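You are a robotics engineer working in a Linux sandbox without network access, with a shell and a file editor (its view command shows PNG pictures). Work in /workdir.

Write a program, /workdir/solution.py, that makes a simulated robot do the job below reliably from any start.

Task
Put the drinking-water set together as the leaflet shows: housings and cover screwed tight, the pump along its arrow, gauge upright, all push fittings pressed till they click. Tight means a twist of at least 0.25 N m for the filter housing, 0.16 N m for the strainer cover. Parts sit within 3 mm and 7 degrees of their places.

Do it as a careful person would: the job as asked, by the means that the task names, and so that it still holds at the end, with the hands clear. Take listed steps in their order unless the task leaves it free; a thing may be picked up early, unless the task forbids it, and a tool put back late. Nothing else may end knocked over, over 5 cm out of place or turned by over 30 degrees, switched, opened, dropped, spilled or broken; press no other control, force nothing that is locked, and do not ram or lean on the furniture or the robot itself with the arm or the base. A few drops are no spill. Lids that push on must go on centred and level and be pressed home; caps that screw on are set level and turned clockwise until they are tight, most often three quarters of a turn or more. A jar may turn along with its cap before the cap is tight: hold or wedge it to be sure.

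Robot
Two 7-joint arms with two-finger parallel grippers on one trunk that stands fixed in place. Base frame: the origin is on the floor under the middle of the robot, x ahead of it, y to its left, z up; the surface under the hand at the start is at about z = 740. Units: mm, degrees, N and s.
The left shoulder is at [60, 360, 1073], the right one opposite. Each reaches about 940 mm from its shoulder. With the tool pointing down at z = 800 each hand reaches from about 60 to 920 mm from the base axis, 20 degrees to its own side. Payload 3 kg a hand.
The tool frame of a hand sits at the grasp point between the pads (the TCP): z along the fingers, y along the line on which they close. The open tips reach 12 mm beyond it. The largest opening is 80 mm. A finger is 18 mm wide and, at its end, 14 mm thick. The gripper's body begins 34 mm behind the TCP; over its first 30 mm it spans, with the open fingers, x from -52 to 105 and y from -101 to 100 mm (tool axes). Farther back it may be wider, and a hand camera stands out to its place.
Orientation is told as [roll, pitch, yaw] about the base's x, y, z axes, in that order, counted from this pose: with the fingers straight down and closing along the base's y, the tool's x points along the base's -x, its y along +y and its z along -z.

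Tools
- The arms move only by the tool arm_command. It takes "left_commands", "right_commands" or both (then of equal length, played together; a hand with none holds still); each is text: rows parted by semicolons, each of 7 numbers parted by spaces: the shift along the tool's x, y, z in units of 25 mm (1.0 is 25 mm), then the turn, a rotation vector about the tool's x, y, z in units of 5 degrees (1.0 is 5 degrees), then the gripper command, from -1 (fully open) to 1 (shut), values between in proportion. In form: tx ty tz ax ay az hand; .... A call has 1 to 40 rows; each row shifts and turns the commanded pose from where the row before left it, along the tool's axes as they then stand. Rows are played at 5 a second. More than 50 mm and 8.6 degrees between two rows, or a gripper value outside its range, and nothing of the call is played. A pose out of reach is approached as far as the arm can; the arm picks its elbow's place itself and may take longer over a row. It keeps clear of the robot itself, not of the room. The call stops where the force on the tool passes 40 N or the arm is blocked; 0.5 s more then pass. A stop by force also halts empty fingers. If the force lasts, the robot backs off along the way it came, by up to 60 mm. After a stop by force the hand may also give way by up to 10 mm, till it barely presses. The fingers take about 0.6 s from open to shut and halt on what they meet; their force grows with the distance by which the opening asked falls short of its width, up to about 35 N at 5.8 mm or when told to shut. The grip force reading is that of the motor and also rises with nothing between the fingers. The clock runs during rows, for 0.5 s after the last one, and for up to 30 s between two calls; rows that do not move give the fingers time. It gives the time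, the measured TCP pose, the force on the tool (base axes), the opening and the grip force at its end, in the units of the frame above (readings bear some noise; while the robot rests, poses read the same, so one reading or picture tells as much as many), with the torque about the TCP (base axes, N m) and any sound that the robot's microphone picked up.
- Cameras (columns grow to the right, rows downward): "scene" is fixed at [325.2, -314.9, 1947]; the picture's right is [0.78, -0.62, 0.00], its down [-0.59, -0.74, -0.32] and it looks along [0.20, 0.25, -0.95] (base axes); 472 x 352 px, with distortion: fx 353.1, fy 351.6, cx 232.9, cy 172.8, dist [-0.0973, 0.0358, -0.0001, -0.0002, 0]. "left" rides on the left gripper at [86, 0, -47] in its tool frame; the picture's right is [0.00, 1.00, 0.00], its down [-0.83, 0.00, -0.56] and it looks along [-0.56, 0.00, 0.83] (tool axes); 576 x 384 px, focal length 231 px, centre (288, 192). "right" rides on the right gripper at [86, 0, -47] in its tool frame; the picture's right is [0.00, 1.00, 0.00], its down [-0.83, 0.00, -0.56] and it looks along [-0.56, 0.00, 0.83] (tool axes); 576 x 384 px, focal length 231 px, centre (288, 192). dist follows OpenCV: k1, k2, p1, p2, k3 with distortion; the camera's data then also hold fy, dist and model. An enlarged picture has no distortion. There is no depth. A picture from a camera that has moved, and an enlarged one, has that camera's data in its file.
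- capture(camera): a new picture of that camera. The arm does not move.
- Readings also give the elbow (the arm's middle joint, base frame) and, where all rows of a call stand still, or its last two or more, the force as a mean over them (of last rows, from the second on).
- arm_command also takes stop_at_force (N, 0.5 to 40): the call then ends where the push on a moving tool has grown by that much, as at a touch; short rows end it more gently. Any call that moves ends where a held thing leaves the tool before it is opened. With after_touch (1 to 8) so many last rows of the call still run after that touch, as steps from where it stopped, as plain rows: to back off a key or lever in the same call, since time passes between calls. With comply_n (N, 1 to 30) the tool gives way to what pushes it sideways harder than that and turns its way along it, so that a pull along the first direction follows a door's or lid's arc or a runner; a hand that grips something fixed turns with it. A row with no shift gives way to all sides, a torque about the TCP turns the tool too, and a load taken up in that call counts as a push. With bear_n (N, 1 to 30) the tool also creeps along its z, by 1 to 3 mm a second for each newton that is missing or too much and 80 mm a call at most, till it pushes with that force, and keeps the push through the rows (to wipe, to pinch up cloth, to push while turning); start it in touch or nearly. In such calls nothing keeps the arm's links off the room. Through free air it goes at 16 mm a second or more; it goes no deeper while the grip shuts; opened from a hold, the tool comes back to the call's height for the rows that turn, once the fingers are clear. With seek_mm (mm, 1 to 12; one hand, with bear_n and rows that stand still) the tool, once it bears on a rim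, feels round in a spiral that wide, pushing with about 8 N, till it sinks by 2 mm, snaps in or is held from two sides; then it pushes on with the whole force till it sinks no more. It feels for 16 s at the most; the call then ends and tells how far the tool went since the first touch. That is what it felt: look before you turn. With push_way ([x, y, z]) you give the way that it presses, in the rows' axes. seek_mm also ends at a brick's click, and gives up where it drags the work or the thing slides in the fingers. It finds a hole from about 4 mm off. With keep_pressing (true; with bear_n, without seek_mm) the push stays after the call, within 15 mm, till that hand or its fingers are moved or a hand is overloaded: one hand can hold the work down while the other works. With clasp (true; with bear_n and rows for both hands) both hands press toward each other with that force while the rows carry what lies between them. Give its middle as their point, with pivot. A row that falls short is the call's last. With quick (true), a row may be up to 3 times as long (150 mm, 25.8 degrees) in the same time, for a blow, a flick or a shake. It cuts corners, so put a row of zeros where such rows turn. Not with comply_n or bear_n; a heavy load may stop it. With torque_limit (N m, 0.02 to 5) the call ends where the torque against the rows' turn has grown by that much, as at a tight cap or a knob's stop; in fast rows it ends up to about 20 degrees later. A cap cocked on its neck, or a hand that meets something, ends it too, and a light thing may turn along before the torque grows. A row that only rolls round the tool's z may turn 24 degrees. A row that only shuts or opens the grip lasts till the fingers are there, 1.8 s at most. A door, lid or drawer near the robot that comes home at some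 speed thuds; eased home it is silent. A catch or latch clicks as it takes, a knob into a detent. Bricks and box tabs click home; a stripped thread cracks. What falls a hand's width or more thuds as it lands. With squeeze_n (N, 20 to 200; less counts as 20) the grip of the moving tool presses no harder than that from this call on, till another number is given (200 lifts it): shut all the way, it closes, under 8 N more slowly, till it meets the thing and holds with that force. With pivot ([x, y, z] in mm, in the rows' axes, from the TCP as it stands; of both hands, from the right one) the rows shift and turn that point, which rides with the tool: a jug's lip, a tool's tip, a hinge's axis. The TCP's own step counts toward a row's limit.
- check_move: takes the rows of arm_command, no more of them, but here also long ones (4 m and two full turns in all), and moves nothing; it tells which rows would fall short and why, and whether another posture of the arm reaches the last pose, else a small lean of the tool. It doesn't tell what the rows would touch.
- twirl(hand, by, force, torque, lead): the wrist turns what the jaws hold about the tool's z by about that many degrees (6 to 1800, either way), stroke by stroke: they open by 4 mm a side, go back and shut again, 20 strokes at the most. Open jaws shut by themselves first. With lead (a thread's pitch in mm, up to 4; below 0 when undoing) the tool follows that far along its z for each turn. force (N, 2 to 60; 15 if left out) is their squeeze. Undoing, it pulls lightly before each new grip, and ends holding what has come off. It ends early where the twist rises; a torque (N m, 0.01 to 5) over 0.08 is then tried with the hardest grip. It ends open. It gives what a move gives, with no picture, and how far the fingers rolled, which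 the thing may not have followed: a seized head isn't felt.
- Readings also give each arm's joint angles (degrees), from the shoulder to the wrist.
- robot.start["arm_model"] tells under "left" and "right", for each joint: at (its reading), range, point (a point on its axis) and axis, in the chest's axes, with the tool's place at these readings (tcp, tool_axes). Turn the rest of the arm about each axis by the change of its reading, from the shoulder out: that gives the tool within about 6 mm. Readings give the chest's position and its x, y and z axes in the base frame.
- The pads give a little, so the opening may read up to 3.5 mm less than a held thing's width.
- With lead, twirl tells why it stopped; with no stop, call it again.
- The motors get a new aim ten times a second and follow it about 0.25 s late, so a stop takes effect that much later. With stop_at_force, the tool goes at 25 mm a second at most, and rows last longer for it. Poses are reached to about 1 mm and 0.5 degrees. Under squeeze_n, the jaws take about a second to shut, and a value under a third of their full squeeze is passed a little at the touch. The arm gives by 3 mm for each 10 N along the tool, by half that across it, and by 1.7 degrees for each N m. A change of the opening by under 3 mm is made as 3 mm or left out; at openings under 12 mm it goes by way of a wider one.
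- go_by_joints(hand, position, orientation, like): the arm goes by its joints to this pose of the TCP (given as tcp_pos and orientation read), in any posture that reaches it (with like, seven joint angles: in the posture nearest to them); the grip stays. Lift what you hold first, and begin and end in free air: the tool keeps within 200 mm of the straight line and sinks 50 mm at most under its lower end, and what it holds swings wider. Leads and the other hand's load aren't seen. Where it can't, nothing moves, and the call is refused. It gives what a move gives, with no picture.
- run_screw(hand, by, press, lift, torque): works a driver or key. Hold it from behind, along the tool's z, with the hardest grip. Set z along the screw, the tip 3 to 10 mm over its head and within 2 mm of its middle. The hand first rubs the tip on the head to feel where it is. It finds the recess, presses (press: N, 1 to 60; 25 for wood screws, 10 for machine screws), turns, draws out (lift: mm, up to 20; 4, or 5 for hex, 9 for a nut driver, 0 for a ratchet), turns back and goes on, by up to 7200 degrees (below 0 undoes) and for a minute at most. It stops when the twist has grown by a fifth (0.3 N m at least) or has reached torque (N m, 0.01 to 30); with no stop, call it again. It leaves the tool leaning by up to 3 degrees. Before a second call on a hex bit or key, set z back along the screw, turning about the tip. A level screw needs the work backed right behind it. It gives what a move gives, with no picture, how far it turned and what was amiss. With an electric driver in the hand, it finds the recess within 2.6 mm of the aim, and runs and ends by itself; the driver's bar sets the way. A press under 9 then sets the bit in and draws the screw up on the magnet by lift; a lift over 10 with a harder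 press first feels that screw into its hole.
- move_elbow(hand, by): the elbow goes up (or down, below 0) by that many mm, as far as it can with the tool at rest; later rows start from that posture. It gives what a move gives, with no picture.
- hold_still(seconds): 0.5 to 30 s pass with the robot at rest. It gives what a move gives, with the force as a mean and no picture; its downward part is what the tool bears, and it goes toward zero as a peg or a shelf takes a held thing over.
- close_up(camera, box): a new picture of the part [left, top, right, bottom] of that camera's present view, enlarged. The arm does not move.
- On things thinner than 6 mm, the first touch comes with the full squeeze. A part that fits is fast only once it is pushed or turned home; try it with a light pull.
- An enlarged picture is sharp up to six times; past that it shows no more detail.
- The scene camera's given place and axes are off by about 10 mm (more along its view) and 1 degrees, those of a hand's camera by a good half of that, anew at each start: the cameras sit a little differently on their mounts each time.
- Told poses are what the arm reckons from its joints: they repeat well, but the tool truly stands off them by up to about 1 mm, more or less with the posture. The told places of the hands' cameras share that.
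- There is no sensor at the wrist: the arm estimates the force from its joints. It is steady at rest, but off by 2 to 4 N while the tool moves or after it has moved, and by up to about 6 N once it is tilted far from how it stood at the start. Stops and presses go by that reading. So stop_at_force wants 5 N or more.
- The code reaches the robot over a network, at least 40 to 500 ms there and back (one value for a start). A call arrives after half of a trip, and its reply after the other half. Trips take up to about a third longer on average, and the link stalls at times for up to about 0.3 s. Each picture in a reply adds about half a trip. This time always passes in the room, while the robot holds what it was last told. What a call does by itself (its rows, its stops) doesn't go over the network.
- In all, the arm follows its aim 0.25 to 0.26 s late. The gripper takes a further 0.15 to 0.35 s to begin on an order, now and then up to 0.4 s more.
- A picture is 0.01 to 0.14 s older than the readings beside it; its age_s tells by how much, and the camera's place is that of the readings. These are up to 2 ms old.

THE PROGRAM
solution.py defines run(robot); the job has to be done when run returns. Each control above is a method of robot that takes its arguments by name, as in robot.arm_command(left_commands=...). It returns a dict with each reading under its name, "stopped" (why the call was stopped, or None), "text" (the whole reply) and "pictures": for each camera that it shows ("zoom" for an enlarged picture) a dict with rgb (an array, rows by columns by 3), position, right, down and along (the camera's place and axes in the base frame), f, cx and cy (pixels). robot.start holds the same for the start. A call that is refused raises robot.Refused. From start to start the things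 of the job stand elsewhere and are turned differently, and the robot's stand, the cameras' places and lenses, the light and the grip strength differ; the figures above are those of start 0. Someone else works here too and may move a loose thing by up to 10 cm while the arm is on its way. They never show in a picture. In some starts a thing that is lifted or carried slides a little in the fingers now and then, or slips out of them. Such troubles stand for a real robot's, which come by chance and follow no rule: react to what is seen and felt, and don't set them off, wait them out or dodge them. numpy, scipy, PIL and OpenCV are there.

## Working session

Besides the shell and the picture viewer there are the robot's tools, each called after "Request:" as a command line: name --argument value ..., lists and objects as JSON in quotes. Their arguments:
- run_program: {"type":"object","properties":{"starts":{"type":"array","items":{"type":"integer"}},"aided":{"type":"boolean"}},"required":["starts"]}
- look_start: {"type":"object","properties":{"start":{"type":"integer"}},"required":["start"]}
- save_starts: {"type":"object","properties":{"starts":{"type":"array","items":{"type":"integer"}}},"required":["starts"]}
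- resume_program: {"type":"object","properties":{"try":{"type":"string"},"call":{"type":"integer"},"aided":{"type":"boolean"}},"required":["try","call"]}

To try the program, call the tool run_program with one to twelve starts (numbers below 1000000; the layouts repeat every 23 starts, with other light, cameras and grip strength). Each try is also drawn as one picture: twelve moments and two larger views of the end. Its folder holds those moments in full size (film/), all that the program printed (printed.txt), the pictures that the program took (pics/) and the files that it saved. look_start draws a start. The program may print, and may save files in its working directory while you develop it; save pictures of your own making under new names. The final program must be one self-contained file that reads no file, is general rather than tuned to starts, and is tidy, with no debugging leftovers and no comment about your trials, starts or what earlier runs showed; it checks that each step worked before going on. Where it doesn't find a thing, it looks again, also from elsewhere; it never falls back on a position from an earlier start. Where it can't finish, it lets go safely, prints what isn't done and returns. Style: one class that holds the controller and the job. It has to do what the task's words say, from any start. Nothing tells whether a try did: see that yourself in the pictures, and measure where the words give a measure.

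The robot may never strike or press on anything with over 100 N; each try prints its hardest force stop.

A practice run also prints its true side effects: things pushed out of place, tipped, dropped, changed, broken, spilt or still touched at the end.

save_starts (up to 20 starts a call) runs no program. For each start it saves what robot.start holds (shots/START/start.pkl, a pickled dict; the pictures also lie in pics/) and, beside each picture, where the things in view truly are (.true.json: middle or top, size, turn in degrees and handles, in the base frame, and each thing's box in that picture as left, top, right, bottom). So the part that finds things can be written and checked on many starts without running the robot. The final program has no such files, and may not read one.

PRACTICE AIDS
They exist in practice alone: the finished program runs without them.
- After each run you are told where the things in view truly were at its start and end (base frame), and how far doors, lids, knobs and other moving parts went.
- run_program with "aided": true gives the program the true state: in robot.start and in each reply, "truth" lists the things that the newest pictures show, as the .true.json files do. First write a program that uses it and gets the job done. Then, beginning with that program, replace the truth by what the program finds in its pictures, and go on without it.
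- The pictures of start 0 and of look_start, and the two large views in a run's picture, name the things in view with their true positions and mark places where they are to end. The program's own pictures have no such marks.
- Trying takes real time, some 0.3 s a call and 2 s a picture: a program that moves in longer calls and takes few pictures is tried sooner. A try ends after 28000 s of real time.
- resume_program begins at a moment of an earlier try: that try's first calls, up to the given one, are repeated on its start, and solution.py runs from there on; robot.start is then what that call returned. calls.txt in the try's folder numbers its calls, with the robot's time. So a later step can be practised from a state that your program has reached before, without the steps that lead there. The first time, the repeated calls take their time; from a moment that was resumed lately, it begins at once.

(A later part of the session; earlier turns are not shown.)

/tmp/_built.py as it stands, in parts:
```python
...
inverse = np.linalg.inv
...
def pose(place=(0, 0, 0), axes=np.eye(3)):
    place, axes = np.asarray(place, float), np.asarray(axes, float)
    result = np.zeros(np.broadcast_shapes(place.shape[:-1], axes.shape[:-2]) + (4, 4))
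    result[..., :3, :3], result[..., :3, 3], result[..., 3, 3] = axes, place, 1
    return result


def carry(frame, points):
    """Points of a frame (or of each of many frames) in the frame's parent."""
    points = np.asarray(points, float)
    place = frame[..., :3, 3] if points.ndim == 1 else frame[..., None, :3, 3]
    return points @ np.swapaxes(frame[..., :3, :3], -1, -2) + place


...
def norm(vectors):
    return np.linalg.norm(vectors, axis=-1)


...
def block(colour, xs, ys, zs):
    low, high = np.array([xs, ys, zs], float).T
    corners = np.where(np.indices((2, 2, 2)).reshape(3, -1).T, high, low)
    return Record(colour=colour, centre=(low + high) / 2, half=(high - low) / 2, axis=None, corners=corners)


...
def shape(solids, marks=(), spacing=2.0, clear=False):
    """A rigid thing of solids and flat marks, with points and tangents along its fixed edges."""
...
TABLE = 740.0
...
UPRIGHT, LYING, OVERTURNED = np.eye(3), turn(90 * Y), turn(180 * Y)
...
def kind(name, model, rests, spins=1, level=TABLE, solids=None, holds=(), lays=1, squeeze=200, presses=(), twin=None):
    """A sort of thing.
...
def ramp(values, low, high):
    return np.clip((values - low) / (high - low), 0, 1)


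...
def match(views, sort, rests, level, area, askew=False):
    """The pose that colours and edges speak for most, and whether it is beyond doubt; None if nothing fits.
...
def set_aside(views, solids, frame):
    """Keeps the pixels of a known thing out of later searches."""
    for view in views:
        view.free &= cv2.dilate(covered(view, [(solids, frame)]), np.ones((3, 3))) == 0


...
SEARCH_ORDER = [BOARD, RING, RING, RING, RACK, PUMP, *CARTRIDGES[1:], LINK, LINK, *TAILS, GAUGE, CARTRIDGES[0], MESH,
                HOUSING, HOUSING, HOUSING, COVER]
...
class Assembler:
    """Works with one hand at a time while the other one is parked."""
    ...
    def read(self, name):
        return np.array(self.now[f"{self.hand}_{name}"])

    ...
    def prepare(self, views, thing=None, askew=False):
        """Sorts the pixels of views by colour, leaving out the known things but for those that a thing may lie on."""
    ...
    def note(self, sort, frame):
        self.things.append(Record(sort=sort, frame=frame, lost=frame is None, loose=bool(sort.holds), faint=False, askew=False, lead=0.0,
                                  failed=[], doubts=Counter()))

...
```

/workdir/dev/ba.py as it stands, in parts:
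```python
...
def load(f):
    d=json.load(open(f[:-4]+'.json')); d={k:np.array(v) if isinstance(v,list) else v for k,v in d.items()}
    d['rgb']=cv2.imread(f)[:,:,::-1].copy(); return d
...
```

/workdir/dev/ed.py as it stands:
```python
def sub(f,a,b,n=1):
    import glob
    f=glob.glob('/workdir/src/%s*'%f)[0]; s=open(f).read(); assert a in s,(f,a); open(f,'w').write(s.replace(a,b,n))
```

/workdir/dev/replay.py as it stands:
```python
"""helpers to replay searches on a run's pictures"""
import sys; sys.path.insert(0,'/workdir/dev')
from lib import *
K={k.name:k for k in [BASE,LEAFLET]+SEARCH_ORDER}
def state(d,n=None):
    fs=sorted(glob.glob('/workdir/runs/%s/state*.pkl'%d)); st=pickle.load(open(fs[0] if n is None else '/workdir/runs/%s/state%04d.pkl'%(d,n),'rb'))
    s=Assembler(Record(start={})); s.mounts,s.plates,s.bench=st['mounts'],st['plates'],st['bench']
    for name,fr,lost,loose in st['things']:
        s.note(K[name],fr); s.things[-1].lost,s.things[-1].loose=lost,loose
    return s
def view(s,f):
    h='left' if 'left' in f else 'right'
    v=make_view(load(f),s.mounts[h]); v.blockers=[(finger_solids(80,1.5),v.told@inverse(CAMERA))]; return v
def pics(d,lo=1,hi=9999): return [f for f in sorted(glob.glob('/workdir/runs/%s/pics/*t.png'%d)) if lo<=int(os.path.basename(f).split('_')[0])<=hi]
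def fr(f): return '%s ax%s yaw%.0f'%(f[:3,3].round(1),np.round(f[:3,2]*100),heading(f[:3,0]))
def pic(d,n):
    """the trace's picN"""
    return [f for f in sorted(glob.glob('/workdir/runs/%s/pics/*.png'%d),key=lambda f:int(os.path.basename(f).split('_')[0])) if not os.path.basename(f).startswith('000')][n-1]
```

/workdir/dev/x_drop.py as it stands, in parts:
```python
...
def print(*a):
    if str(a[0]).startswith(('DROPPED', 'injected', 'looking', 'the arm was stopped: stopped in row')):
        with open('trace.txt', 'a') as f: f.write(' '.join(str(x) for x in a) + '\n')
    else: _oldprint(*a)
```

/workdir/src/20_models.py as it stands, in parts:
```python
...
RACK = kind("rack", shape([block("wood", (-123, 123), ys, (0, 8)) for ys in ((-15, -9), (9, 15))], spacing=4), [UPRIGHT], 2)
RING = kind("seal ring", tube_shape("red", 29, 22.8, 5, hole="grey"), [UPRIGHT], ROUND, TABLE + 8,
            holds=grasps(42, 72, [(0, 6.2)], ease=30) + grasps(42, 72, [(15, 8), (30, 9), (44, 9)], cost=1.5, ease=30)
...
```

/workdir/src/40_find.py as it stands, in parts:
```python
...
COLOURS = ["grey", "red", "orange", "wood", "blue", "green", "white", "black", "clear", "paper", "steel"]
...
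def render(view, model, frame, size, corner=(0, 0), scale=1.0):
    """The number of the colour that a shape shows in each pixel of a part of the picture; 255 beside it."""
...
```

```bash
cd /workdir && cat src/40_find.py; cat dev/sk.py dev/resurvey.py
```

```text
# ---------------------------------------------------------------- finding things

def plan_view(view, height, low, high, step):
    """The picture as laid on a level, rows along x and columns along y; where it is valid; the points."""
    xs, ys = (np.arange(a, b, step) for a, b in zip(low, high))
    points = np.stack([*np.meshgrid(xs, ys, indexing="ij"), np.full((len(xs), len(ys)), height)], -1)
    spots = pixels(view, points).astype(np.float32)
    valid = in_picture(view, spots) & (cv2.remap(covered(view, view.blockers), spots, None, cv2.INTER_NEAREST) == 0)
    return cv2.remap(view.rgb, spots, None, cv2.INTER_LINEAR), valid, points


def fill(image, spots, value):
    spots = np.clip(spots, -4000, 4000)
    cv2.fillConvexPoly(image, cv2.convexHull(np.round(spots * 8).astype(np.int32)), value, shift=3)


def covered(view, blockers):
    """The pixels that blockers (solids and their pose) cover."""
    mask = np.zeros(view.rgb.shape[:2], np.uint8)
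    for solids, frame in blockers:
        for solid in solids:
            fill(mask, pixels(view, carry(frame, solid.corners)), 1)
    return mask


def find_plate(view):
    """A first guess of the plate's pose, from its pale outline and the dark frame of its tray."""
    step = 3.0
    plan, valid, points = plan_view(view, PLATE_TOP, (380, -600), (960, 500), step)
    pale = np.where(valid, np.log(plan.min(2) + 20), np.nan)
    grid = np.stack([*np.meshgrid(*[np.arange(-75, 76) * step] * 2, indexing="ij"), np.zeros((151, 151))], -1)
    rises = {(axis, sign): cv2.dilate(np.clip(np.nan_to_num(np.roll(pale, sign, axis) - np.roll(pale, -sign, axis)), 0, 0.15), np.ones((4, 4)))
             for axis in (0, 1) for sign in (-1, 1)}
    best, frame = 0.0, None
    for yaw in range(-16, 17, 2):
        score = 0
        for centre, half in (((0, 0), PLATE.solids[0].half[:2]), ((FRONT, 0), (23, 44))):
            local = (grid @ turn(yaw * Z))[..., :2] - centre
            for (axis, sign), rise in rises.items():
                line = (np.abs(sign * local[..., axis] - half[axis]) < step / 2) & (np.abs(local[..., 1 - axis]) < half[1 - axis])
                score = score + cv2.filter2D(rise, -1, np.float32(line) / line.sum(), borderType=cv2.BORDER_CONSTANT)
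        if score.max() > best:
            best, frame = score.max(), pose(points.reshape(-1, 3)[score.argmax()], turn(yaw * Z))
    return frame


MOUNT_SPREAD = np.array([7, 7, 7, 0.6, 0.6, 0.6])


def calibrate(views, plate):
    """The plate's pose and the error of a camera's mount, from views of the plate from several sides."""
    fits = [fit_pose([view], PLATE, plate, (10, 10, 6, 0.7, 0.7, 1.2), spans=(20, 10, 5, 3), guesses=1500) for view in views]
    good = [(view, fit) for view, fit in zip(views, fits) if fit.score > 0.42]
    if len(good) < 3:
        return None

    def arrange(values, view):
        return plate @ nudge(values[:6]), view.told @ nudge(values[6:])

    def misses(values):
        gaps = [carry(inverse(arrange(values, view)[1]) @ arrange(values, view)[0], PLATE.hull[:8])
                - carry(inverse(view.camera) @ fit.frame, PLATE.hull[:8]) for view, fit in good]
        return np.r_[np.ravel(gaps) / 2, values / spread]

    spread = np.r_[20, 20, 0.5, 0.1, 0.1, 3, MOUNT_SPREAD]
    rough = least_squares(misses, np.zeros(12)).x
    fit = fit_edges([view for view, _ in good], PLATE, arrange, spread, spans=(4, 3, 2), start=rough, guesses=0)
    return Record(plate=plate @ nudge(fit.values[:6]), mount=nudge(fit.values[6:]), score=fit.score, values=fit.values, doubt=fit.doubt)


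def resting(model, axes, middle, level):
    """The pose of a shape with these axes that rests on a level, its middle over a point."""
    place = np.append(middle[:2] - (axes @ model.middle)[:2], level - (model.hull @ axes[2]).min())
    return pose(place, axes)


def ramp(values, low, high):
    return np.clip((values - low) / (high - low), 0, 1)


COLOURS = ["grey", "red", "orange", "wood", "blue", "green", "white", "black", "clear", "paper", "steel"]
LYING_LOOKS, STANDING_LOOKS = {"pale": "white"}, {"pale": "grey", "steel": "black"}


def paint(view, bench):
    """Gives a view, for each pixel, how much it is of each colour (-1 to 1), judged against the bare table."""
    logs = np.log(cv2.GaussianBlur(view.rgb, (0, 0), 0.8) + 8)
    tones = np.stack([logs.mean(2), logs[..., 0] - logs[..., 1], logs[..., 2] - logs[..., 1]], -1)
    small = cv2.resize(tones, None, fx=0.125, fy=0.125, interpolation=cv2.INTER_NEAREST)
    grid = np.stack(np.meshgrid(*(np.arange(n) * 8 for n in small.shape[1::-1])), -1)
    ground = on_level(view, grid, TABLE)[..., :2]
    over = np.all((ground > bench[0]) & (ground < bench[1]), -1)
    view.free = (cv2.resize(np.uint8(over), tones.shape[1::-1], interpolation=cv2.INTER_NEAREST) > 0) & (covered(view, view.blockers[:1]) == 0)
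    fixtures = covered(view, view.blockers[1:]) > 0
    bare, u, v = (view.free & ~fixtures)[::8, ::8], *np.moveaxis(grid / grid[-1, -1] * 2 - 1, -1, 0)
    terms = np.stack([u ** i * v ** j for i in range(5) for j in range(5 - i)], -1)
    table = usual = np.median(small[bare] if bare.sum() > 20 else small.reshape(-1, 3), 0)
    for leeway in (3, 2, 1.5, 1, 1, 1, 1):
        weight = (bare * np.exp(-(((small - table) / (0.2, 0.03, 0.04) / leeway) ** 2).sum(-1)))[..., None]
        weighted = (terms * weight).reshape(-1, terms.shape[-1]).T
        smooth = usual + terms @ np.linalg.solve(weighted @ terms.reshape(weighted.T.shape) + 0.1 * np.eye(len(weighted)),
                                                 weighted @ (small - usual).reshape(-1, 3))
        table = smooth + cv2.GaussianBlur((small - smooth) * weight, (0, 0), 6) / (cv2.GaussianBlur(weight, (0, 0), 6)[..., None] + 0.02)
    light, a, b = np.moveaxis(tones - cv2.resize(table, tones.shape[1::-1]), -1, 0)
    vivid = np.hypot(a, b)
    red = ramp(a + 1.5 * b, 0.15, 0.4) * ramp(a, 0.3, 0.55)
    teal = cv2.GaussianBlur(np.clip(-a - 0.25 * np.maximum(b, 0), -0.02, 0.08), (0, 0), 1.5)
    streaks = cv2.GaussianBlur(np.abs(light - cv2.GaussianBlur(light, (0, 0), 2)), (0, 0), 2)
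    teal += np.clip(streaks - 1.3 * np.percentile(streaks, 30), 0, 0.012) * ramp(teal, -0.002, 0.006)
    unlike = np.abs(light - fixtures * np.median(np.append(light[fixtures], 0))) + 1.5 * vivid + 3 * streaks
    shares = [0.5 + 0 * a, red, ramp(a, 0.2, 0.42) * ramp(-b, 0.15, 0.35) * (1 - red), ramp(a, 0.09, 0.17) * ramp(-b, 0.15, 0.25) * (1 - red),
              ramp(b - a, 0.3, 0.55) * ramp(-a, 0.05, 0.2) * ramp(b, 0.1, 0.25), ramp(-a, 0.12, 0.25) * ramp(-b, 0.12, 0.25),
              np.where(fixtures, 0.5, ramp(light, 0.05, 0.28)) * ramp(vivid, 0.2, 0.12), ramp(-light, 0.25, 0.5) * ramp(vivid, 0.55, 0.35),
              ramp(teal, 0.008, 0.03) * ramp(np.abs(light), 0.6, 0.4) * ramp(vivid, 0.35, 0.25),
              ramp(a - b, 0.04, 0.1) * ramp(vivid, 0.35, 0.25), ramp(unlike, 0.2, 0.45) * ramp(a - b, 0.3, 0.15)]
    view.colours = np.float32(np.stack(shares) * 2 - 1)


def render(view, model, frame, size, corner=(0, 0), scale=1.0):
    """The number of the colour that a shape shows in each pixel of a part of the picture; 255 beside it."""
    image = np.full(size[::-1], 255, np.uint8)
    eye = carry(inverse(frame), view.camera[:3, 3])
    for i in np.argsort([-norm(solid.centre - eye) for solid in model.solids]):
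        marks = [mark for mark in model.marks if mark.bearer == i and (eye[2] - mark.corners[0, 2]) * mark.facing > 0]
        for face in [model.solids[i]] + marks:
            colour = (STANDING_LOOKS if abs(frame[2, 2]) > 0.8 else LYING_LOOKS).get(face.colour, face.colour)
            fill(image, (pixels(view, carry(frame, face.corners)) - corner) * scale, COLOURS.index(colour))
    return image


def evidence(views, model, frame):
    """How far the colours speak for a shape at a pose: in mm2 of its seen area, and as a share of that area."""
    gains, areas = 0.0, 0.0
    for view in views:
        spots = pixels(view, carry(frame, model.hull))
        scale = view.f / max((carry(frame, model.middle) - view.camera[:3, 3]) @ view.camera[:3, 2], 30)
        border = int(min(2 + 4 * scale, 25))
        low = np.maximum(spots.min(0).astype(int) - border, 0)
        high = np.minimum(spots.max(0).astype(int) + border + 1, view.rgb.shape[1::-1])
        window = slice(low[1], high[1]), slice(low[0], high[0])
        if np.any(high - low < 4) or not view.free[window].any():
            continue
        labels, free = render(view, model, frame, high - low, low), view.free[window]
        inside = np.uint8(labels < 255)
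        counts = np.bincount((labels * inside).ravel(), minlength=len(COLOURS))
        counts[0] = 0
        if not counts.any():
            continue
        colours = view.colours[(slice(None), *window)]
        weights = (np.minimum(np.sqrt(counts.max() / np.maximum(counts, 1)), 3) * (counts > 0))[labels * inside] * free
        around = (cv2.dilate(inside, np.ones((2 * border - 1,) * 2)) > cv2.dilate(inside, np.ones((3, 3)))) & free
        marks = np.take_along_axis(colours, (labels * inside)[None], 0)[0]
        gains += ((marks * weights).sum() - 0.7 * np.maximum(colours[counts > 0].max(0)[around], 0).sum()) / max(scale, 1.0) ** 2
        areas += weights[marks != 0].sum() / max(scale, 1.0) ** 2
    return Record(gain=gains, share=gains / (areas + 0.1 * model.reach ** 2))


def top_points(model, axes):
    """Points on the upper side of a resting shape, counted from its middle's foot, and their colours."""
    frame = resting(model, axes, np.zeros(2), 0)
    above = Record(camera=pose(1e4 * Z, DOWN), f=1e4, centre=np.array([150.0, 150.0]))
    labels = render(above, model, frame, (300, 300))
    inner = (cv2.erode(labels, np.ones((3, 3))) == cv2.dilate(labels, np.ones((3, 3)))) & (labels > 0) & (labels < 255)
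    spots = np.random.default_rng(0).permutation(np.argwhere(inner))[:40]
    columns = on_level(above, spots[:, ::-1], 0)[:, None] + np.arange(120, 0, -1)[:, None] * Z
    first = np.argmax(distance_to(model.solids, carry(inverse(frame), columns)) < 0.5, 1)
    return columns[np.arange(len(spots)), first], labels[tuple(spots.T)]


def search(views, sort, rests, level, area, askew):
    """Poses within the arms' range at which the views' colours speak for a thing of that sort."""
    step, model, count = 3.0, sort.shape, 2 if askew else 5
    grid = np.stack(np.meshgrid(*(np.arange(a, b, step) for a, b in zip(*area)), indexing="ij"), -1)
    rim_width = int(model.reach / step) + 2
    layers = {}

    def layer(colour, height):
        if (colour, height) not in layers:
            total, seen = 0, 0
            for view in views:
                spots = np.float32(pixels(view, np.dstack([grid, np.full(grid.shape[:2], level + height)])))
                free = cv2.remap(np.float32(view.free), spots, None, cv2.INTER_NEAREST)
                total, seen = total + free * cv2.remap(view.colours[colour], spots, None, cv2.INTER_LINEAR), seen + free
            layers[colour, height] = np.pad(total / np.maximum(seen, 1), rim_width)
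        return layers[colour, height]

    found = []
    for rest in rests:
        points, labels = top_points(model, rest)
        heights = np.round(points[:, 2] / 5) * 5
        repeats = sort.spins if abs(rest[2, 2]) > 0.99 else 1
        yaws = np.arange(0, 360 / repeats, np.clip(500 / model.reach, 3, 15))
        scores, guesses = [], []
        for yaw in yaws:
            shifts = np.round(points @ turn(-yaw * Z) / step).astype(int) + rim_width
            scores.append(sum(layer(label, height)[i:i + grid.shape[0], j:j + grid.shape[1]]
                              for (i, j, _), label, height in zip(shifts, labels, heights)) / len(points))
        best, which = np.max(scores, 0) * (shoulder_distance(grid) < 960), np.argmax(scores, 0)
        for _ in range(3 * count):
            cell = np.unravel_index(best.argmax(), best.shape)
            if best[cell] < 0.05:
                break
            for back in (0, 180)[:1 + (repeats == 1)]:
                guesses.append(resting(model, turn((yaws[which[cell]] + back) * Z) @ rest, grid[cell], level))
            best[norm(grid - grid[cell]) < 0.6 * model.reach] = -1
        guesses = [frame for frame in guesses if askew or gap(views[0], model, frame) > -9]
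        hits = (climb(views, model, frame, askew) for frame in sorted(guesses, key=lambda frame: -evidence(views, model, frame).share))
        found += islice((hit for hit in hits if gap(views[0], model, hit.frame) > -6 - 4 * askew), count)
    return [hit for hit in found if hit.share > 0.1]


def gap(view, model, frame):
    """How far a shape at a pose keeps from the view's blockers."""
    points = np.maximum(carry(frame, model.hull), (-np.inf, -np.inf, TABLE + 11))
    return min(distance_to(solids, carry(inverse(place), points)).min() for solids, place in view.blockers)


def climb(views, model, frame, askew=False):
    """Shifts and turns a resting pose, and with askew lifts and tilts it, for as long as its colours fit better."""
    best = evidence(views, model, frame)
    for size in (5.0, 2.0):
        for stride in np.diag(np.repeat([size, 60 * size / model.reach], 3))[([0, 1, 5] + [2, 3, 4] * askew) * 2]:
            for way in (stride, -stride):
                for _ in range(8):
                    about = pose(carry(frame, model.middle))
                    moved = about @ nudge(way) @ inverse(about) @ frame
                    mark = evidence(views, model, moved)
                    if mark.gain <= best.gain + 1:
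                        break
                    frame, best = moved, mark
    return Record(frame=frame, **vars(best))


ROUGH, ASKEW = (3, 3, 0.6, 0.2, 0.2, 5), (3, 3, 3, 7, 7, 7)


def on_table(sort, frame):
    """A measured pose, raised if it lies under the table's top."""
    return shifted(frame, max(0, TABLE - carry(frame, sort.shape.hull)[:, 2].min()) * Z)


def fit_part(views, sort, frame, spread, spans=(5, 2.5, 1.5), **options):
    return fit_pose(views, sort.shape, frame, spread, spans=spans, contrast=5 if sort.shape.clear else 12, **options)


def best_of(fits):
    return max(fits, key=lambda fit: fit.score)


def fit_twins(views, sort, frame, spread, **options):
    """The best fit near a pose and, for a thing that is easily taken for its reverse, the best one near the reversed pose."""
    def fit_near(guess):
        return fit_part(views, sort, guess, spread, **options)

    if sort.twin is None:
        return [fit_near(frame)]
    slides = (0, -4, 4) if sort.shape.clear and abs(frame[2, 2]) < 0.5 else (0,)
    fits = [best_of(fit_near(twin @ pose(slide * Z)) for slide in slides) for twin in (frame, frame @ sort.twin)]
    return [best_of([own, fit_near(other.frame @ sort.twin)]) for own, other in (fits, fits[::-1])]


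def fit_hanging(view, seat):
    """The best fit of a ring that has caught on its head with one side."""
    frames = [pose(seat[:3, 3] + 10.5 * Z, turn(21 * axis)) for axis in circle(1, (0, 0, 0), count=12)]
    return best_of(fit_part([view], RING, frame, (1.5, 1.5, 1.5, 4, 4, 0.1), guesses=100) for frame in frames)


def face_label(view, frame):
    """A gauge's pose, turned to where the blue label shows on its dial."""
    ring = np.array([circle(radius, (0, 0, 39), count=120) for radius in (11.5, 12.7, 14)])
    red, _, blue = cv2.remap(view.rgb, np.float32(pixels(view, carry(frame, ring))), None, cv2.INTER_LINEAR).mean(0).T
    blueness = np.maximum(blue - red - np.median(blue - red) - 10, 0) ** 2
    return frame @ pose(axes=turn(heading(-blueness @ ring[1]) * Z)) if blueness.sum() > 1000 else frame


def merit(hit):
    return hit.share + 1.5 * hit.score


def match(views, sort, rests, level, area, askew=False):
    """The pose that colours and edges speak for most, and whether it is beyond doubt; None if nothing fits.

    With askew, the thing may lie on or against another one.
    """
    hits, spread = search(views, sort, rests, level, area, askew), ASKEW if askew else ROUGH
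    for hit in hits:
        fit = fit_part(views, sort, hit.frame, spread, (6, 3), guesses=1500 if askew else 100)
        hit.frame, hit.score, hit.askew = fit.frame, fit.score, askew
        if sort.shape.clear:
            hit.sure = hit.score > 0.2 and hit.share > min(0.45, 0.8 - hit.score)
        else:
            hit.sure = hit.score > 0.31 and hit.share > 0.66 - hit.score
    best = max(hits, key=merit, default=None)
    if best:
        fits = fit_twins(views, sort, best.frame, spread, guesses=100)[:1 + sort.shape.clear]
        best.frame = on_table(sort, max(fits, key=lambda fit: fit.score + 0.02 * fit.frame[2, 2]).frame)
    return best


def find_leaflet(views, plate):
    """The leaflet's pose; it leans somewhere behind the plate."""
    guesses = [plate @ pose((x, y, TABLE - PLATE_TOP), LEAFLET.rests[0]) for x in range(120, 360, 40) for y in range(-240, 241, 60)]
    best = max(guesses, key=lambda frame: evidence(views, LEAFLET.shape, frame).gain)
    return fit_part(views, LEAFLET, climb(views, LEAFLET.shape, best).frame, (6, 6, 0.1, 0.1, 0.1, 2), (12, 6, 3))


def set_aside(views, solids, frame):
    """Keeps the pixels of a known thing out of later searches."""
    for view in views:
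        view.free &= cv2.dilate(covered(view, [(solids, frame)]), np.ones((3, 3))) == 0


"""helpers: the pictures of a seek in a trace"""
import sys,re; sys.path.insert(0,'/workdir/dev')
from replay import *
def seek_case(d,c):
    """state before call c, thing of the current step, and the full pictures taken from call c to the end of that seek"""
    fs=sorted(glob.glob('/workdir/runs/%s/state*.pkl'%d)); n=max(int(f[-8:-4]) for f in fs if int(f[-8:-4])<=c)
    s=state(d,n); L=open('/workdir/runs/%s/trace.txt'%d).read().split('\n')
    i=next(i for i,l in enumerate(L) if l.strip().startswith('> seek') and int(re.search(r'c=(\d+)',l).group(1))>=c)
    name=L[i].split(' ',)[-1] and ' '.join(L[i].split()[4:]); c0=int(re.search(r'c=(\d+)',L[i]).group(1))
    j=next(j for j in range(i,len(L)) if L[j].strip().startswith('< seek'))
    c1=next((int(m.group(1)) for l in L[j:] for m in [re.search(r'(?:c=|calls )(\d+)',l)] if m))
    calls=[l.split() for l in open('/workdir/runs/%s/calls.txt'%d)]; shots=[int(x[0]) for x in calls if x[-1] in('capture','close_up')]
    allp=[f for f in sorted(glob.glob('/workdir/runs/%s/pics/*.png'%d),key=lambda f:int(os.path.basename(f).split('_')[0])) if not os.path.basename(f).startswith('000')]
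    P=[f for f,k in zip(allp,shots) if c0-2<k<c1 and 'zoom' not in f]
    p=np.array(re.search(r'\[(.*)\]',L[i+2]).group(1).split(),float)
    th=[t for t in s.things if t.sort.name==name and t.loose][0]; th.frame=pose(p); th.lost=True
    return s,th,P,L[i:j+1]
def crop(v,p,r=45,z=4):
    q=pixels(v,np.array(p,float)).round().astype(int); im=cv2.copyMakeBorder(v.rgb[:,:,::-1].astype('u1'),r,r,r,r,0)
    return cv2.resize(im[q[1]:q[1]+2*r,q[0]:q[0]+2*r],None,fx=z,fy=z,interpolation=cv2.INTER_CUBIC)
"""replays the survey's searches on the pictures of earlier runs"""
import sys; sys.path.insert(0,'/workdir/dev')
from replay import *
for d in sys.argv[1:]:
    t0=time.time(); fs=pics(d,1,45); R=[f for f in fs if 'right' in f][:8]; L=[f for f in fs if 'left' in f][:7]
    s=Assembler(Record(start={})); old=glob.glob('/workdir/runs/%s/state*.pkl'%d); old=state(d) if old else None
    v=view(s,R[0]); found=fit_pose([v], PLATE, find_plate(v), (10, 10, 6, 0.7, 0.7, 1.2), spans=(20, 10, 5, 3), guesses=1500)
    plate=pose(np.append(found.frame[:2, 3], PLATE_TOP), turn(heading(found.frame[:3, 0]) * Z)); V=[]; out='%s plate %.2f'%(d,found.score)
    for h,F in (('right',R[1:]),('left',L)):
        g=calibrate([view(s,f) for f in F],plate); s.mounts[h],s.plates[h]=g.mount,g.plate; V+=[view(s,f) for f in F[:4]]
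    s.bench = plate[:2, 3] + np.array([(-410, -675), (420, 675)]); s.note(BASE,s.plates['right']); s.note(LEAFLET,find_leaflet(s.prepare(V),plate).frame); s.prepare(V)
    low=(9,)
    for sort in SEARCH_ORDER:
        h=match(V,sort,sort.rests[:1+sort.shape.clear],sort.level,s.bench)
        if h is None: out+=' | NONE '+sort.name; continue
        mid=carry(h.frame,sort.shape.middle); dist=0
        if old: dist=min([norm(carry(t.frame,sort.shape.middle)-mid) for t in old.things if t.sort is sort and t.frame is not None],default=99)
        if not h.sure or dist>3 or not old: out+=' | %s %s %.2f %.2f d%.0f %s'%(sort.name,h.sure,h.share,h.score,dist,mid.round())
        elif not sort.shape.clear: low=min(low,(round(h.share+h.score,2),round(h.score,2),sort.name))
        if h.sure: set_aside(V,sort.solids,h.frame)
        s.note(sort,h.frame if h.sure else None)
    print(out,'| low',low[::-1],'%.0fs'%(time.time()-t0),flush=True)
    pickle.dump([(t.sort.name,t.frame) for t in s.things],open('/workdir/dev/found/%s.pkl'%d.split('start')[1],'wb'))
```

View /workdir/runs/075_start80/pics/030_left.png

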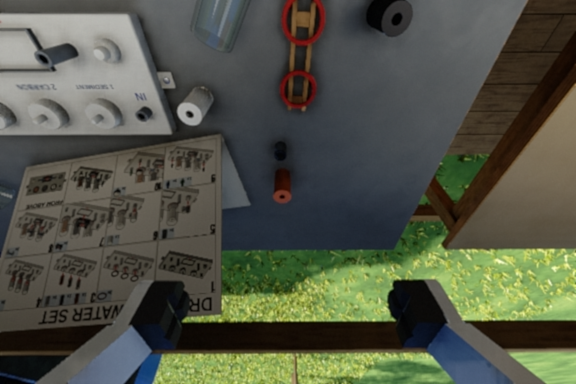

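```bash
cd /workdir && cat dev/replay.py; cat dev/lib.py | head -60; ls runs | tr '\n' ' '; df -h /workdir | tail -1
```

```text
"""helpers to replay searches on a run's pictures"""
import sys; sys.path.insert(0,'/workdir/dev')
from lib import *
K={k.name:k for k in [BASE,LEAFLET]+SEARCH_ORDER}
def state(d,n=None):
    fs=sorted(glob.glob('/workdir/runs/%s/state*.pkl'%d)); st=pickle.load(open(fs[0] if n is None else '/workdir/runs/%s/state%04d.pkl'%(d,n),'rb'))
    s=Assembler(Record(start={})); s.mounts,s.plates,s.bench=st['mounts'],st['plates'],st['bench']
    for name,fr,lost,loose in st['things']:
        s.note(K[name],fr); s.things[-1].lost,s.things[-1].loose=lost,loose
    return s
def view(s,f):
    h='left' if 'left' in f else 'right'
    v=make_view(load(f),s.mounts[h]); v.blockers=[(finger_solids(80,1.5),v.told@inverse(CAMERA))]; return v
def pics(d,lo=1,hi=9999): return [f for f in sorted(glob.glob('/workdir/runs/%s/pics/*t.png'%d)) if lo<=int(os.path.basename(f).split('_')[0])<=hi]
def fr(f): return '%s ax%s yaw%.0f'%(f[:3,3].round(1),np.round(f[:3,2]*100),heading(f[:3,0]))
def pic(d,n):
    """the trace's picN"""
    return [f for f in sorted(glob.glob('/workdir/runs/%s/pics/*.png'%d),key=lambda f:int(os.path.basename(f).split('_')[0])) if not os.path.basename(f).startswith('000')][n-1]
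import glob,json,os,sys,time,pickle
_src=''.join(open(f).read() for f in sorted(glob.glob('/workdir/src/*.py')))
open('/tmp/_built.py','w').write(_src)
exec(compile(_src,'/tmp/_built.py','exec'))
np.set_printoptions(precision=2,suppress=True,linewidth=200)
def load(f):
    d=json.load(open(f[:-4]+'.json')); d={k:np.array(v) if isinstance(v,list) else v for k,v in d.items()}
    d['rgb']=cv2.imread(f)[:,:,::-1].copy(); return d
def overlay(view,items,scale=1,gain=1.0):
    im=cv2.resize(np.clip(view.rgb[:,:,::-1]*gain,0,255).astype('u1'),None,fx=scale,fy=scale,interpolation=cv2.INTER_CUBIC)
    for m,fr in items:
        e=seen_edges(view,m,fr)
        for s in e.spots: cv2.circle(im,tuple((((s+.5)*scale-.5)*8).round().astype(int).tolist()),6,(0,255,255),-1,cv2.LINE_AA,3)
    return im
def mont(ims,cols,out='/tmp/m.png',scale=1.0):
    ims=[cv2.imread(i) if isinstance(i,str) else i for i in ims]
    h,w=ims[0].shape[:2]
    ims=[cv2.resize(i,(int(w*scale),int(h*scale)),interpolation=cv2.INTER_AREA if scale<1 else cv2.INTER_CUBIC) for i in ims]
    while len(ims)%cols: ims.append(ims[0]*0)
    cv2.imwrite(out,np.vstack([np.hstack(ims[i:i+cols]) for i in range(0,len(ims),cols)]))
def fit_dims(views,build,dims,frame,spread,viewspread=(.5,.5,.5,.1,.1,.1),spans=(4,3,2,1.5,1.2,1),sd=1.5,contrast=12,mountspread=None,fixed=()):
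    """dev: fit dimensions, pose, per-view errors"""
    names=[k for k in dims if k not in fixed]; dims=dict(dims); d0=dict(dims); n=len(names)
    groups={}
    gi=[groups.setdefault(tuple(v.told[:3,3].round(-1)),len(groups)) for v in views]
    G=len(groups); x=np.zeros(n+12+6*G)
    sp=np.r_[[sd]*n,np.maximum(spread,1e-3),mountspread or [1e-3]*6,list(viewspread)*G]
    base=[v.camera.copy() for v in views]
    def cam(x,i): return base[i]@nudge(x[n+6:n+12])@nudge(x[n+12+6*gi[i]:n+18+6*gi[i]])
    def fr(x): return shifted(pose(frame[:3,3],turn(x[n+3:n+6])@frame[:3,:3]),x[n:n+3])
    def mk(x): return build(Record(**{**d0,**{k:d0[k]+x[j] for j,k in enumerate(names)}}))
    for span in spans:
        m=mk(x); ms=[]
        for j in range(n):
            y=x.copy(); y[j]+=1e-4; ms.append(mk(y))
        R=[];Pl=[];W=[];F=[]
        for i,v in enumerate(views):
            v.camera=cam(x,i); f=fr(x); e=seen_edges(v,m,f)
            if len(e.points)<4: continue
            J=np.zeros((len(e.points),len(x))); eye=carry(inverse(f),v.camera[:3,3])
            for j in range(n):
                p=outline(ms[j],eye)[0]
                if len(p)==len(e.keep): J[:,j]=((pixels(v,carry(f,p[e.keep]))-e.spots)*e.normals).sum(1)/e.scale*1e4
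            for j in list(range(n,n+12))+list(range(n+12+6*gi[i],n+18+6*gi[i])):
                y=x.copy(); y[j]+=1e-4
                J[:,j]=((pixels(v,carry(fr(y),e.points),cam(y,i))-e.spots)*e.normals).sum(1)/e.scale*1e4
            a,b=find_steps(v,e,span,contrast); R.append(J*sp);Pl.append(a);W.append(b);F.append(np.full(len(a),.5/e.scale))
        R,Pl,W,F=(np.concatenate(q) for q in (R,Pl,W,F)); ch=np.zeros(len(x))
        for w in np.geomspace(span/3,span/6,8):
            w=np.hypot(w,F); l=agreement(Pl,W,R@ch,w[:,None]); s=l/(l.sum(1,keepdims=True)+.25); t=.3/w**2
            M=R.T@(R*(t*s.sum(1))[:,None])+np.eye(len(x)); ch=np.linalg.solve(M,R.T@(t*(s*Pl).sum(1))-x/sp)
        x=x+ch*sp
    for i,v in enumerate(views): v.camera=cam(x,i)
    sdv=np.sqrt(np.diag(np.linalg.inv(M)))*sp
    print(', '.join('%s=%.2f(%.2f)'%(k,d0[k]+x[j],sdv[j]) for j,k in enumerate(names)))
    print('pose',fr(x)[:3,3],turn_of(fr(x)[:3,:3]),'mount',x[n+6:n+12],'view rms',x[n+12:].reshape(-1,6).std(0),'score',l.max(1).mean())
    return mk(x),fr(x)
def dataset(D):
    d=json.load(open(D+'/data.json')); V={}; Zs=[]
    for l in d['log']:
003_start1 004_start0 005_start0 006_start0 007_start0 008_start0 009_start1 010_start12 010_start13 010_start18 010_start2 010_start20 010_start22 010_start3 010_start5 010_start6 010_start7 011_start0 012_start0 013_start0 014_start0 015_start0 016_start0 017_start0 018_start0 019_start0 020_start0 021_start0 022_start0 023_start0 024_start0 025_start0 026_start0 027_start0 028_start0 029_start0 030_start0 031_start0 032_start0 033_start0 034_start0 035_start12 035_start2 035_start5 035_start7 036_start5 037_start12 038_start12 039_start1 039_start10 039_start4 039_start6 039_start8 039_start9 040_start11 040_start14 040_start15 040_start16 040_start17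 040_start19 040_start21 041_start10 041_start3 041_start4 041_start6 042_start10 043_start10 044_start10 045_start3 046_start14 046_start15 046_start19 046_start3 046_start8 047_start3 048_start19 049_start26 049_start27 049_start28 049_start32 049_start35 049_start42 050_start35 051_start26 052_start26 053_start26 054_start23 054_start34 054_start36 054_start39 054_start40 054_start58 055_start39 056_start39 057_start39 058_start39 059_start39 060_start39 061_start39 062_start26 062_start36 062_start39 062_start40 063_start41 063_start43 063_start44 063_start45 063_start49 063_start62 064_start44 065_start44 066_start44 067_start44 068_start44 069_start44 070_start47 070_start48 070_start50 070_start51 070_start53 070_start64 070_start67 070_start68 071_start64 072_start0 072_start1 072_start2 072_start68 073_start0 073_start1 073_start2 073_start5 074_start12 074_start7 074_start9 075_start80 075_start82 075_start85 075_start87 075_start90 075_start91 /dev/vda        252G  3.3G   78G   4% /
```

```bash
cd /workdir && cat > dev/mkset.py <<'EOF'
"""builds dev/set.pkl: for each start with a survey: run dir, picture files, mounts, plate, bench, verified things"""
import sys; sys.path.insert(0,'/workdir/dev')
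from replay import *
out=pickle.load(open('/workdir/dev/set.pkl','rb')) if os.path.exists('/workdir/dev/set.pkl') else {}
FIX={87:('strainer mesh',(503,99,740)),80:('orange cartridge',(862,271,740))}
for d in sorted(os.listdir('/workdir/runs')):
    n=int(d.split('start')[1])
    fs=sorted(glob.glob('/workdir/runs/%s/state*.pkl'%d))
    if not fs or int(fs[0][-8:-4])>70: continue
    P=pics(d,1,60); R=[f for f in P if 'right' in f][:8]; L=[f for f in P if 'left' in f][:7]
    if len(R)<8 or len(L)<4: continue
    st=pickle.load(open(fs[0],'rb')); th=[(a,b) for a,b,*_ in st['things']]
    if n in FIX: th=[(a,pose(FIX[n][1]) if a==FIX[n][0] else b) for a,b in th]
    out[n]=dict(run=d,files=R[1:5]+L[:4],mounts=st['mounts'],plates=st['plates'],bench=st['bench'],things=th)
pickle.dump(out,open('/workdir/dev/set.pkl','wb')); print(len(out),sorted(out))
print([(n,a) for n in out for a,b in out[n]['things'] if b is None])
EOF
python3 dev/mkset.py
cat > dev/col.py <<'EOF'
import sys; sys.path.insert(0,'/workdir/dev')
from replay import *
import inspect
S=pickle.load(open('/workdir/dev/set.pkl','rb'))
src=open('/workdir/src/40_find.py').read(); src=src[src.index('def paint'):src.index('def render')]
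exec(src.replace("    vivid = np.hypot(a, b)","    view.tones=np.stack([light,a,b],-1)\n    vivid = np.hypot(a, b)"))
rows={}
for n,e in sorted(S.items()):
    s=Assembler(Record(start={})); s.mounts,s.plates,s.bench=e['mounts'],e['plates'],e['bench']
    for a,b in e['things'][:2]: s.note(K[a],b)
    V=s.prepare([view(s,f) for f in e['files']])
    for a,b in e['things'][2:]:
        if b is None: continue
        col={'seal ring':'red','orange cartridge':'orange','board':'wood','rack':'wood','blue hose tail':'blue','green hose tail':'green'}.get(a)
        if not col: continue
        px=[]
        for v in V:
            if (carry(inverse(v.camera),b[:3,3]))[2]<50: continue
            lab=render(v,K[a].shape,b,v.rgb.shape[1::-1]); m=cv2.erode(np.uint8(lab==COLOURS.index(col)),np.ones((3,3)))>0
            px.append(v.tones[m&v.free])
        px=np.vstack(px)
        if len(px)>3: rows.setdefault(a,[]).append((n,*np.median(px,0)))
pickle.dump(rows,open('/tmp/rows.pkl','wb'))
for a,r in rows.items():
    r=np.array(r); print(a,len(r)); 
    for nm,x in (('light',r[:,1]),('a',r[:,2]),('b',r[:,3]),('a+1.5b',r[:,2]+1.5*r[:,3])): print('   ',nm,np.percentile(x,[0,2,10,50,90,98,100]).round(2),int(r[x.argmin(),0]),int(r[x.argmax(),0]))
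EOF
time python3 dev/col.py
```

```text
27 [0, 1, 2, 5, 7, 9, 12, 41, 43, 44, 45, 47, 48, 49, 50, 51, 53, 62, 64, 67, 68, 80, 82, 85, 87, 90, 91]
[]
board 27
    light [101.97 103.65 115.7  127.6  147.07 161.36 162.98] 91 43
    a [26.86 28.75 31.3  34.89 40.34 46.98 47.97] 51 43
    b [-59.78 -59.5  -53.54 -48.07 -43.46 -42.11 -41.21] 5 91
    a+1.5b [-46.36 -44.92 -43.04 -37.06 -31.98 -30.86 -30.36] 68 53
seal ring 81
    light [ 39.91  43.23  49.31  62.92  76.03  89.42 101.79] 48 44
    a [ 62.54  69.98  75.58  90.96 101.43 108.75 122.15] 48 44
    b [-51.89 -43.4  -41.06 -35.59 -28.1  -25.36 -22.91] 44 48
    a+1.5b [26.53 28.73 31.83 36.07 42.03 45.97 49.75] 85 53
rack 27
    light [57.56 58.16 62.74 78.31 95.28 97.14 97.63] 51 44
    a [25.22 26.33 29.87 35.09 43.47 45.64 47.23] 47 64
    b [-47.27 -46.83 -44.9  -39.19 -32.41 -30.5  -30.33] 5 47
    a+1.5b [-32.63 -31.08 -27.99 -22.67 -18.53 -16.36 -15.42] 68 48
orange cartridge 27
    light [ 24.99  32.67  51.67  65.63  83.33 110.24 119.58] 80 7
    a [30.23 41.62 54.75 65.72 74.93 76.12 76.54] 80 49
    b [-74.05 -70.47 -61.47 -49.95 -39.8  -25.06 -17.64] 7 80
    a+1.5b [-35.34 -30.14 -20.69 -10.96  -2.09   4.62   5.55] 7 64
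blue hose tail 27
    light [36.3  36.99 39.38 52.13 66.83 73.2  76.54] 51 7
    a [-47.69 -44.21 -35.44 -30.19 -24.65 -23.73 -23.  ] 7 50
    b [46.24 46.6  49.35 57.57 64.86 76.2  79.48] 9 7
    a+1.5b [43.18 44.11 47.5  54.06 63.06 70.09 71.53] 51 7
green hose tail 27
    light [ 44.48  45.6   51.    62.91  82.53  92.21 100.13] 80 43
    a [-52.01 -51.56 -45.69 -37.85 -31.71 -28.91 -27.86] 2 9
    b [-36.09 -35.95 -32.78 -26.99 -22.61 -19.63 -18.01] 43 80
    a+1.5b [-100.33  -96.88  -91.31  -80.5   -68.59  -61.76  -56.89] 43 80
real	0m15.397s
user	0m12.403s
sys	0m0.617s
```

```bash
cd /workdir && ls runs/054_start23 | head; ls runs/054_start23/pics | head -3; ls runs/046_start3 runs/040_start11 | head -20; sed -i 's/^exec(src.replace(\(.*\)))$/import lib; exec(src.replace(\1),lib.__dict__)/; s/view.tones=/view.lab=/; s/v.tones\[/v.lab[/' dev/col.py && python3 dev/col.py
```

```text
calls.txt
f016_1.jpg
f017_2.jpg
f017_3.jpg
f017_4.jpg
f018_5.jpg
f019_6.jpg
f020_7.jpg
f020_8.jpg
f020_9.jpg
runs/040_start11:
calls.txt
film.png
printed.txt
solution.py
state0032.pkl
trace.txt

runs/046_start3:
calls.txt
f016_1.jpg
f017_2.jpg
f017_3.jpg
f017_4.jpg
f018_5.jpg
f019_6.jpg
f020_7.jpg
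f021_8.jpg
f022_9.jpg
f023_10.jpg
board 27
    light [0.12 0.13 0.14 0.15 0.17 0.18 0.18] 87 41
    a [0.22 0.22 0.22 0.24 0.26 0.27 0.28] 5 91
    b [-0.45 -0.44 -0.42 -0.39 -0.35 -0.35 -0.35] 91 43
    a+1.5b [-0.4  -0.4  -0.39 -0.36 -0.3  -0.29 -0.29] 91 43
seal ring 81
    light [-0.82 -0.81 -0.78 -0.67 -0.61 -0.52 -0.49] 50 44
    a [0.94 1.07 1.13 1.25 1.36 1.4  1.4 ] 49 47
    b [-0.15 -0.15 -0.14 -0.11 -0.08 -0.07 -0.06] 45 80
    a+1.5b [0.73 0.87 0.93 1.08 1.22 1.28 1.32] 49 80
rack 27
    light [-0.58 -0.55 -0.52 -0.46 -0.4  -0.35 -0.34] 51 44
    a [0.33 0.33 0.34 0.37 0.4  0.41 0.41] 87 80
    b [-0.41 -0.41 -0.41 -0.38 -0.33 -0.33 -0.32] 9 7
    a+1.5b [-0.27 -0.25 -0.23 -0.19 -0.13 -0.11 -0.1 ] 0 51
orange cartridge 27
    light [-1.07 -1.01 -0.89 -0.71 -0.58 -0.46 -0.36] 80 7
    a [0.51 0.54 0.6  0.74 0.84 0.95 0.99] 7 64
    b [-0.93 -0.92 -0.86 -0.75 -0.64 -0.51 -0.42] 87 80
    a+1.5b [-0.62 -0.58 -0.54 -0.42 -0.26  0.07  0.21] 87 80
blue hose tail 27
    light [-0.73 -0.7  -0.67 -0.53 -0.44 -0.38 -0.38] 47 49
    a [-0.61 -0.61 -0.57 -0.49 -0.42 -0.39 -0.37] 47 48
    b [0.54 0.56 0.59 0.64 0.77 0.79 0.8 ] 48 80
    a+1.5b [0.33 0.37 0.41 0.49 0.59 0.64 0.67] 7 80
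green hose tail 27
    light [-0.81 -0.8  -0.77 -0.68 -0.59 -0.55 -0.54] 80 43
    a [-0.92 -0.92 -0.89 -0.79 -0.66 -0.63 -0.62] 51 43
    b [-0.87 -0.82 -0.77 -0.7  -0.62 -0.57 -0.55] 51 43
    a+1.5b [-2.22 -2.13 -1.97 -1.84 -1.62 -1.49 -1.44] 51 43ls: cannot access 'runs/054_start23/pics': No such file or directory
```

```bash
cd /workdir && python3 - <<'EOF'
import sys; sys.path.insert(0,'dev')
from ed import sub
sub('40',"red = ramp(a + 1.5 * b, 0.15, 0.4) * ramp(a, 0.3, 0.55)","red = ramp(a + 3 * b, -0.1, 0.15) * ramp(a, 0.3, 0.55)")
sub('20',"""RACK = kind("rack", shape([block("wood", (-123, 123), ys, (0, 8)) for ys in ((-15, -9), (9, 15))], spacing=4), [UPRIGHT], 2)""",
"""RACK = kind("rack", shape([block("wood", (-123, 123), ys, (0, 8)) for ys in ((-15, -9), (9, 15))], spacing=4), [UPRIGHT], 2,
            solids=[block("wood", (-123, 123), (-15, 15), (0, 8))])""")
EOF
cat > dev/margin.py <<'EOF'
"""margin.py [starts]: the survey's searches on stored pictures; true hits' (share, score) and the best false hits with everything set aside"""
import sys; sys.path.insert(0,'/workdir/dev')
from replay import *
S=pickle.load(open('/workdir/dev/set.pkl','rb')); res={}
for n in [int(a) for a in sys.argv[2:]] or sorted(S)[int(sys.argv[1])::2]:
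    e=S[n]; s=Assembler(Record(start={})); s.mounts,s.plates,s.bench=e['mounts'],e['plates'],e['bench']
    for a,b in e['things'][:2]: s.note(K[a],b)
    V=s.prepare([view(s,f) for f in e['files']]); out=[]
    for sort in SEARCH_ORDER:
        h=match(V,sort,sort.rests[:1+sort.shape.clear],sort.level,s.bench)
        fr_=[b for a,b in e['things'] if a==sort.name]
        d=[norm(carry(b,sort.shape.middle)-carry(h.frame,sort.shape.middle)) for b in fr_] if h else [99]
        out.append(('true' if min(d)<8 else 'MISS',sort.name,h.share if h else 0,h.score if h else 0,bool(h and h.sure),h and h.frame))
        set_aside(V,sort.solids,fr_[np.argmin(d)])
    for sort in {k.name:k for k in SEARCH_ORDER if k.holds}.values():
        h=match(V,sort,sort.rests,TABLE,s.bench)
        if h: out.append(('false',sort.name,h.share,h.score,h.sure,h.frame))
    pickle.dump(out,open('/workdir/dev/found/m%d.pkl'%n,'wb'))
    print(n,[(o[0],o[1],round(o[2],2),round(o[3],2),o[5][:3,3].round() if o[5] is not None else None) for o in out if o[0]=='MISS' or (o[0]=='false')==o[4]],flush=True)
EOF
cat > dev/margin2.py <<'EOF'
import pickle,glob,numpy as np
R={}
for f in glob.glob('/workdir/dev/found/m*.pkl'):
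    for o in pickle.load(open(f,'rb')): R.setdefault((o[1],o[0]),[]).append((o[2]+1.5*o[3],o[2],o[3],int(f.split('/m')[-1][:-4])))
for k in sorted(R):
    r=sorted(R[k],reverse=k[1]=='false'); print('%-18s %-5s n%-3d'%(*k,len(r)),'  '.join('%.2f/%.2f(%d)'%x[1:] for x in r[:4]), ' score %s %.2f'%(('max',max(x[2] for x in r)) if k[1]=='false' else ('min',min(x[2] for x in r))))
EOF
export OMP_NUM_THREADS=1 OPENBLAS_NUM_THREADS=1; time (python3 dev/margin.py 0 > /tmp/m0.txt 2>&1 & python3 dev/margin.py 1 > /tmp/m1.txt 2>&1; wait); cat /tmp/m0.txt /tmp/m1.txt | sed 's/np.float[0-9]*//g; s/array//g'; python3 dev/margin2.py
```

```text
0 []
2 []
7 []
12 []
43 []
45 []
48 []
50 []
53 []
64 []
68 []
82 []
87 [('true', 'strainer mesh', (0.25), (0.4), ([503.,  99., 741.])), ('false', 'gauge', (0.36), (0.34), ([ 430., -215.,  759.]))]
91 []
1 []
5 []
9 [('false', 'strainer mesh', (0.33), (0.42), ([ 435., -535.,  740.]))]
41 []
44 []
47 []
49 []
51 [('false', 'gauge', (0.69), (0.33), ([ 858., -224.,  779.]))]
62 []
67 [('false', 'strainer mesh', (0.1), (0.63), ([589., 166., 740.]))]
80 [('MISS', 'orange cartridge', 0, 0, None)]
85 []
90 []
black cartridge    false n7   0.48/0.23(80)  0.21/0.30(82)  0.33/0.19(85)  0.13/0.27(67)  score max 0.30
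black cartridge    true  n27  0.63/0.57(49)  0.71/0.60(0)  0.69/0.66(50)  0.80/0.59(85)  score min 0.57
blue hose tail     false n1   0.22/0.08(87)  score max 0.08
blue hose tail     true  n27  0.32/0.42(49)  0.25/0.51(50)  0.34/0.47(48)  0.51/0.41(43)  score min 0.41
board              true  n27  0.95/0.60(1)  0.93/0.62(49)  0.94/0.63(62)  0.91/0.65(48)  score min 0.60
filter housing     false n15  0.38/0.40(47)  0.34/0.34(91)  0.40/0.30(1)  0.32/0.32(82)  score max 0.40
filter housing     true  n81  0.56/0.29(80)  0.52/0.36(82)  0.62/0.31(85)  0.57/0.35(2)  score min 0.24
gauge              false n27  0.72/0.31(90)  0.69/0.33(51)  0.61/0.31(12)  0.65/0.28(44)  score max 0.34
gauge              true  n27  0.35/0.43(1)  0.37/0.45(85)  0.39/0.45(49)  0.44/0.41(48)  score min 0.41
green hose tail    false n1   0.22/0.08(87)  score max 0.08
green hose tail    true  n27  0.39/0.42(0)  0.51/0.36(64)  0.52/0.37(87)  0.49/0.41(48)  score min 0.36
link pipe          false n1   0.23/0.09(87)  score max 0.09
link pipe          true  n54  0.42/0.39(48)  0.45/0.42(49)  0.45/0.43(87)  0.40/0.46(43)  score min 0.39
orange cartridge   MISS  n1   0.00/0.00(80)  score min 0.00
orange cartridge   false n1   0.14/0.29(5)  score max 0.29
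orange cartridge   true  n26  0.40/0.59(48)  0.39/0.69(49)  0.45/0.67(68)  0.40/0.72(1)  score min 0.59
pump               false n5   0.31/0.14(80)  0.18/0.16(85)  0.23/0.13(62)  0.18/0.12(91)  score max 0.16
pump               true  n27  0.39/0.43(1)  0.43/0.41(49)  0.43/0.47(68)  0.41/0.49(44)  score min 0.41
rack               true  n27  0.29/0.47(49)  0.28/0.53(47)  0.35/0.54(2)  0.31/0.58(80)  score min 0.47
seal ring          true  n81  0.43/0.56(68)  0.52/0.54(44)  0.47/0.58(45)  0.52/0.55(12)  score min 0.52
strainer cover     false n22  0.69/0.10(67)  0.67/0.10(85)  0.67/0.09(43)  0.59/0.10(1)  score max 0.29
strainer cover     true  n27  0.84/0.29(5)  0.82/0.33(87)  0.89/0.28(44)  0.88/0.29(85)  score min 0.28
strainer mesh      false n27  0.93/0.30(91)  0.87/0.30(45)  0.67/0.31(12)  0.75/0.25(53)  score max 0.63
strainer mesh      true  n27  0.25/0.40(87)  0.75/0.49(43)  0.81/0.50(48)  0.80/0.52(80)  score min 0.40
white cartridge    false n1   0.26/0.12(87)  score max 0.12
white cartridge    true  n27  0.40/0.50(85)  0.51/0.47(48)  0.43/0.54(87)  0.51/0.51(50)  score min 0.47
real	8m25.503s
user	14m53.819s
sys	0m1.422s
```

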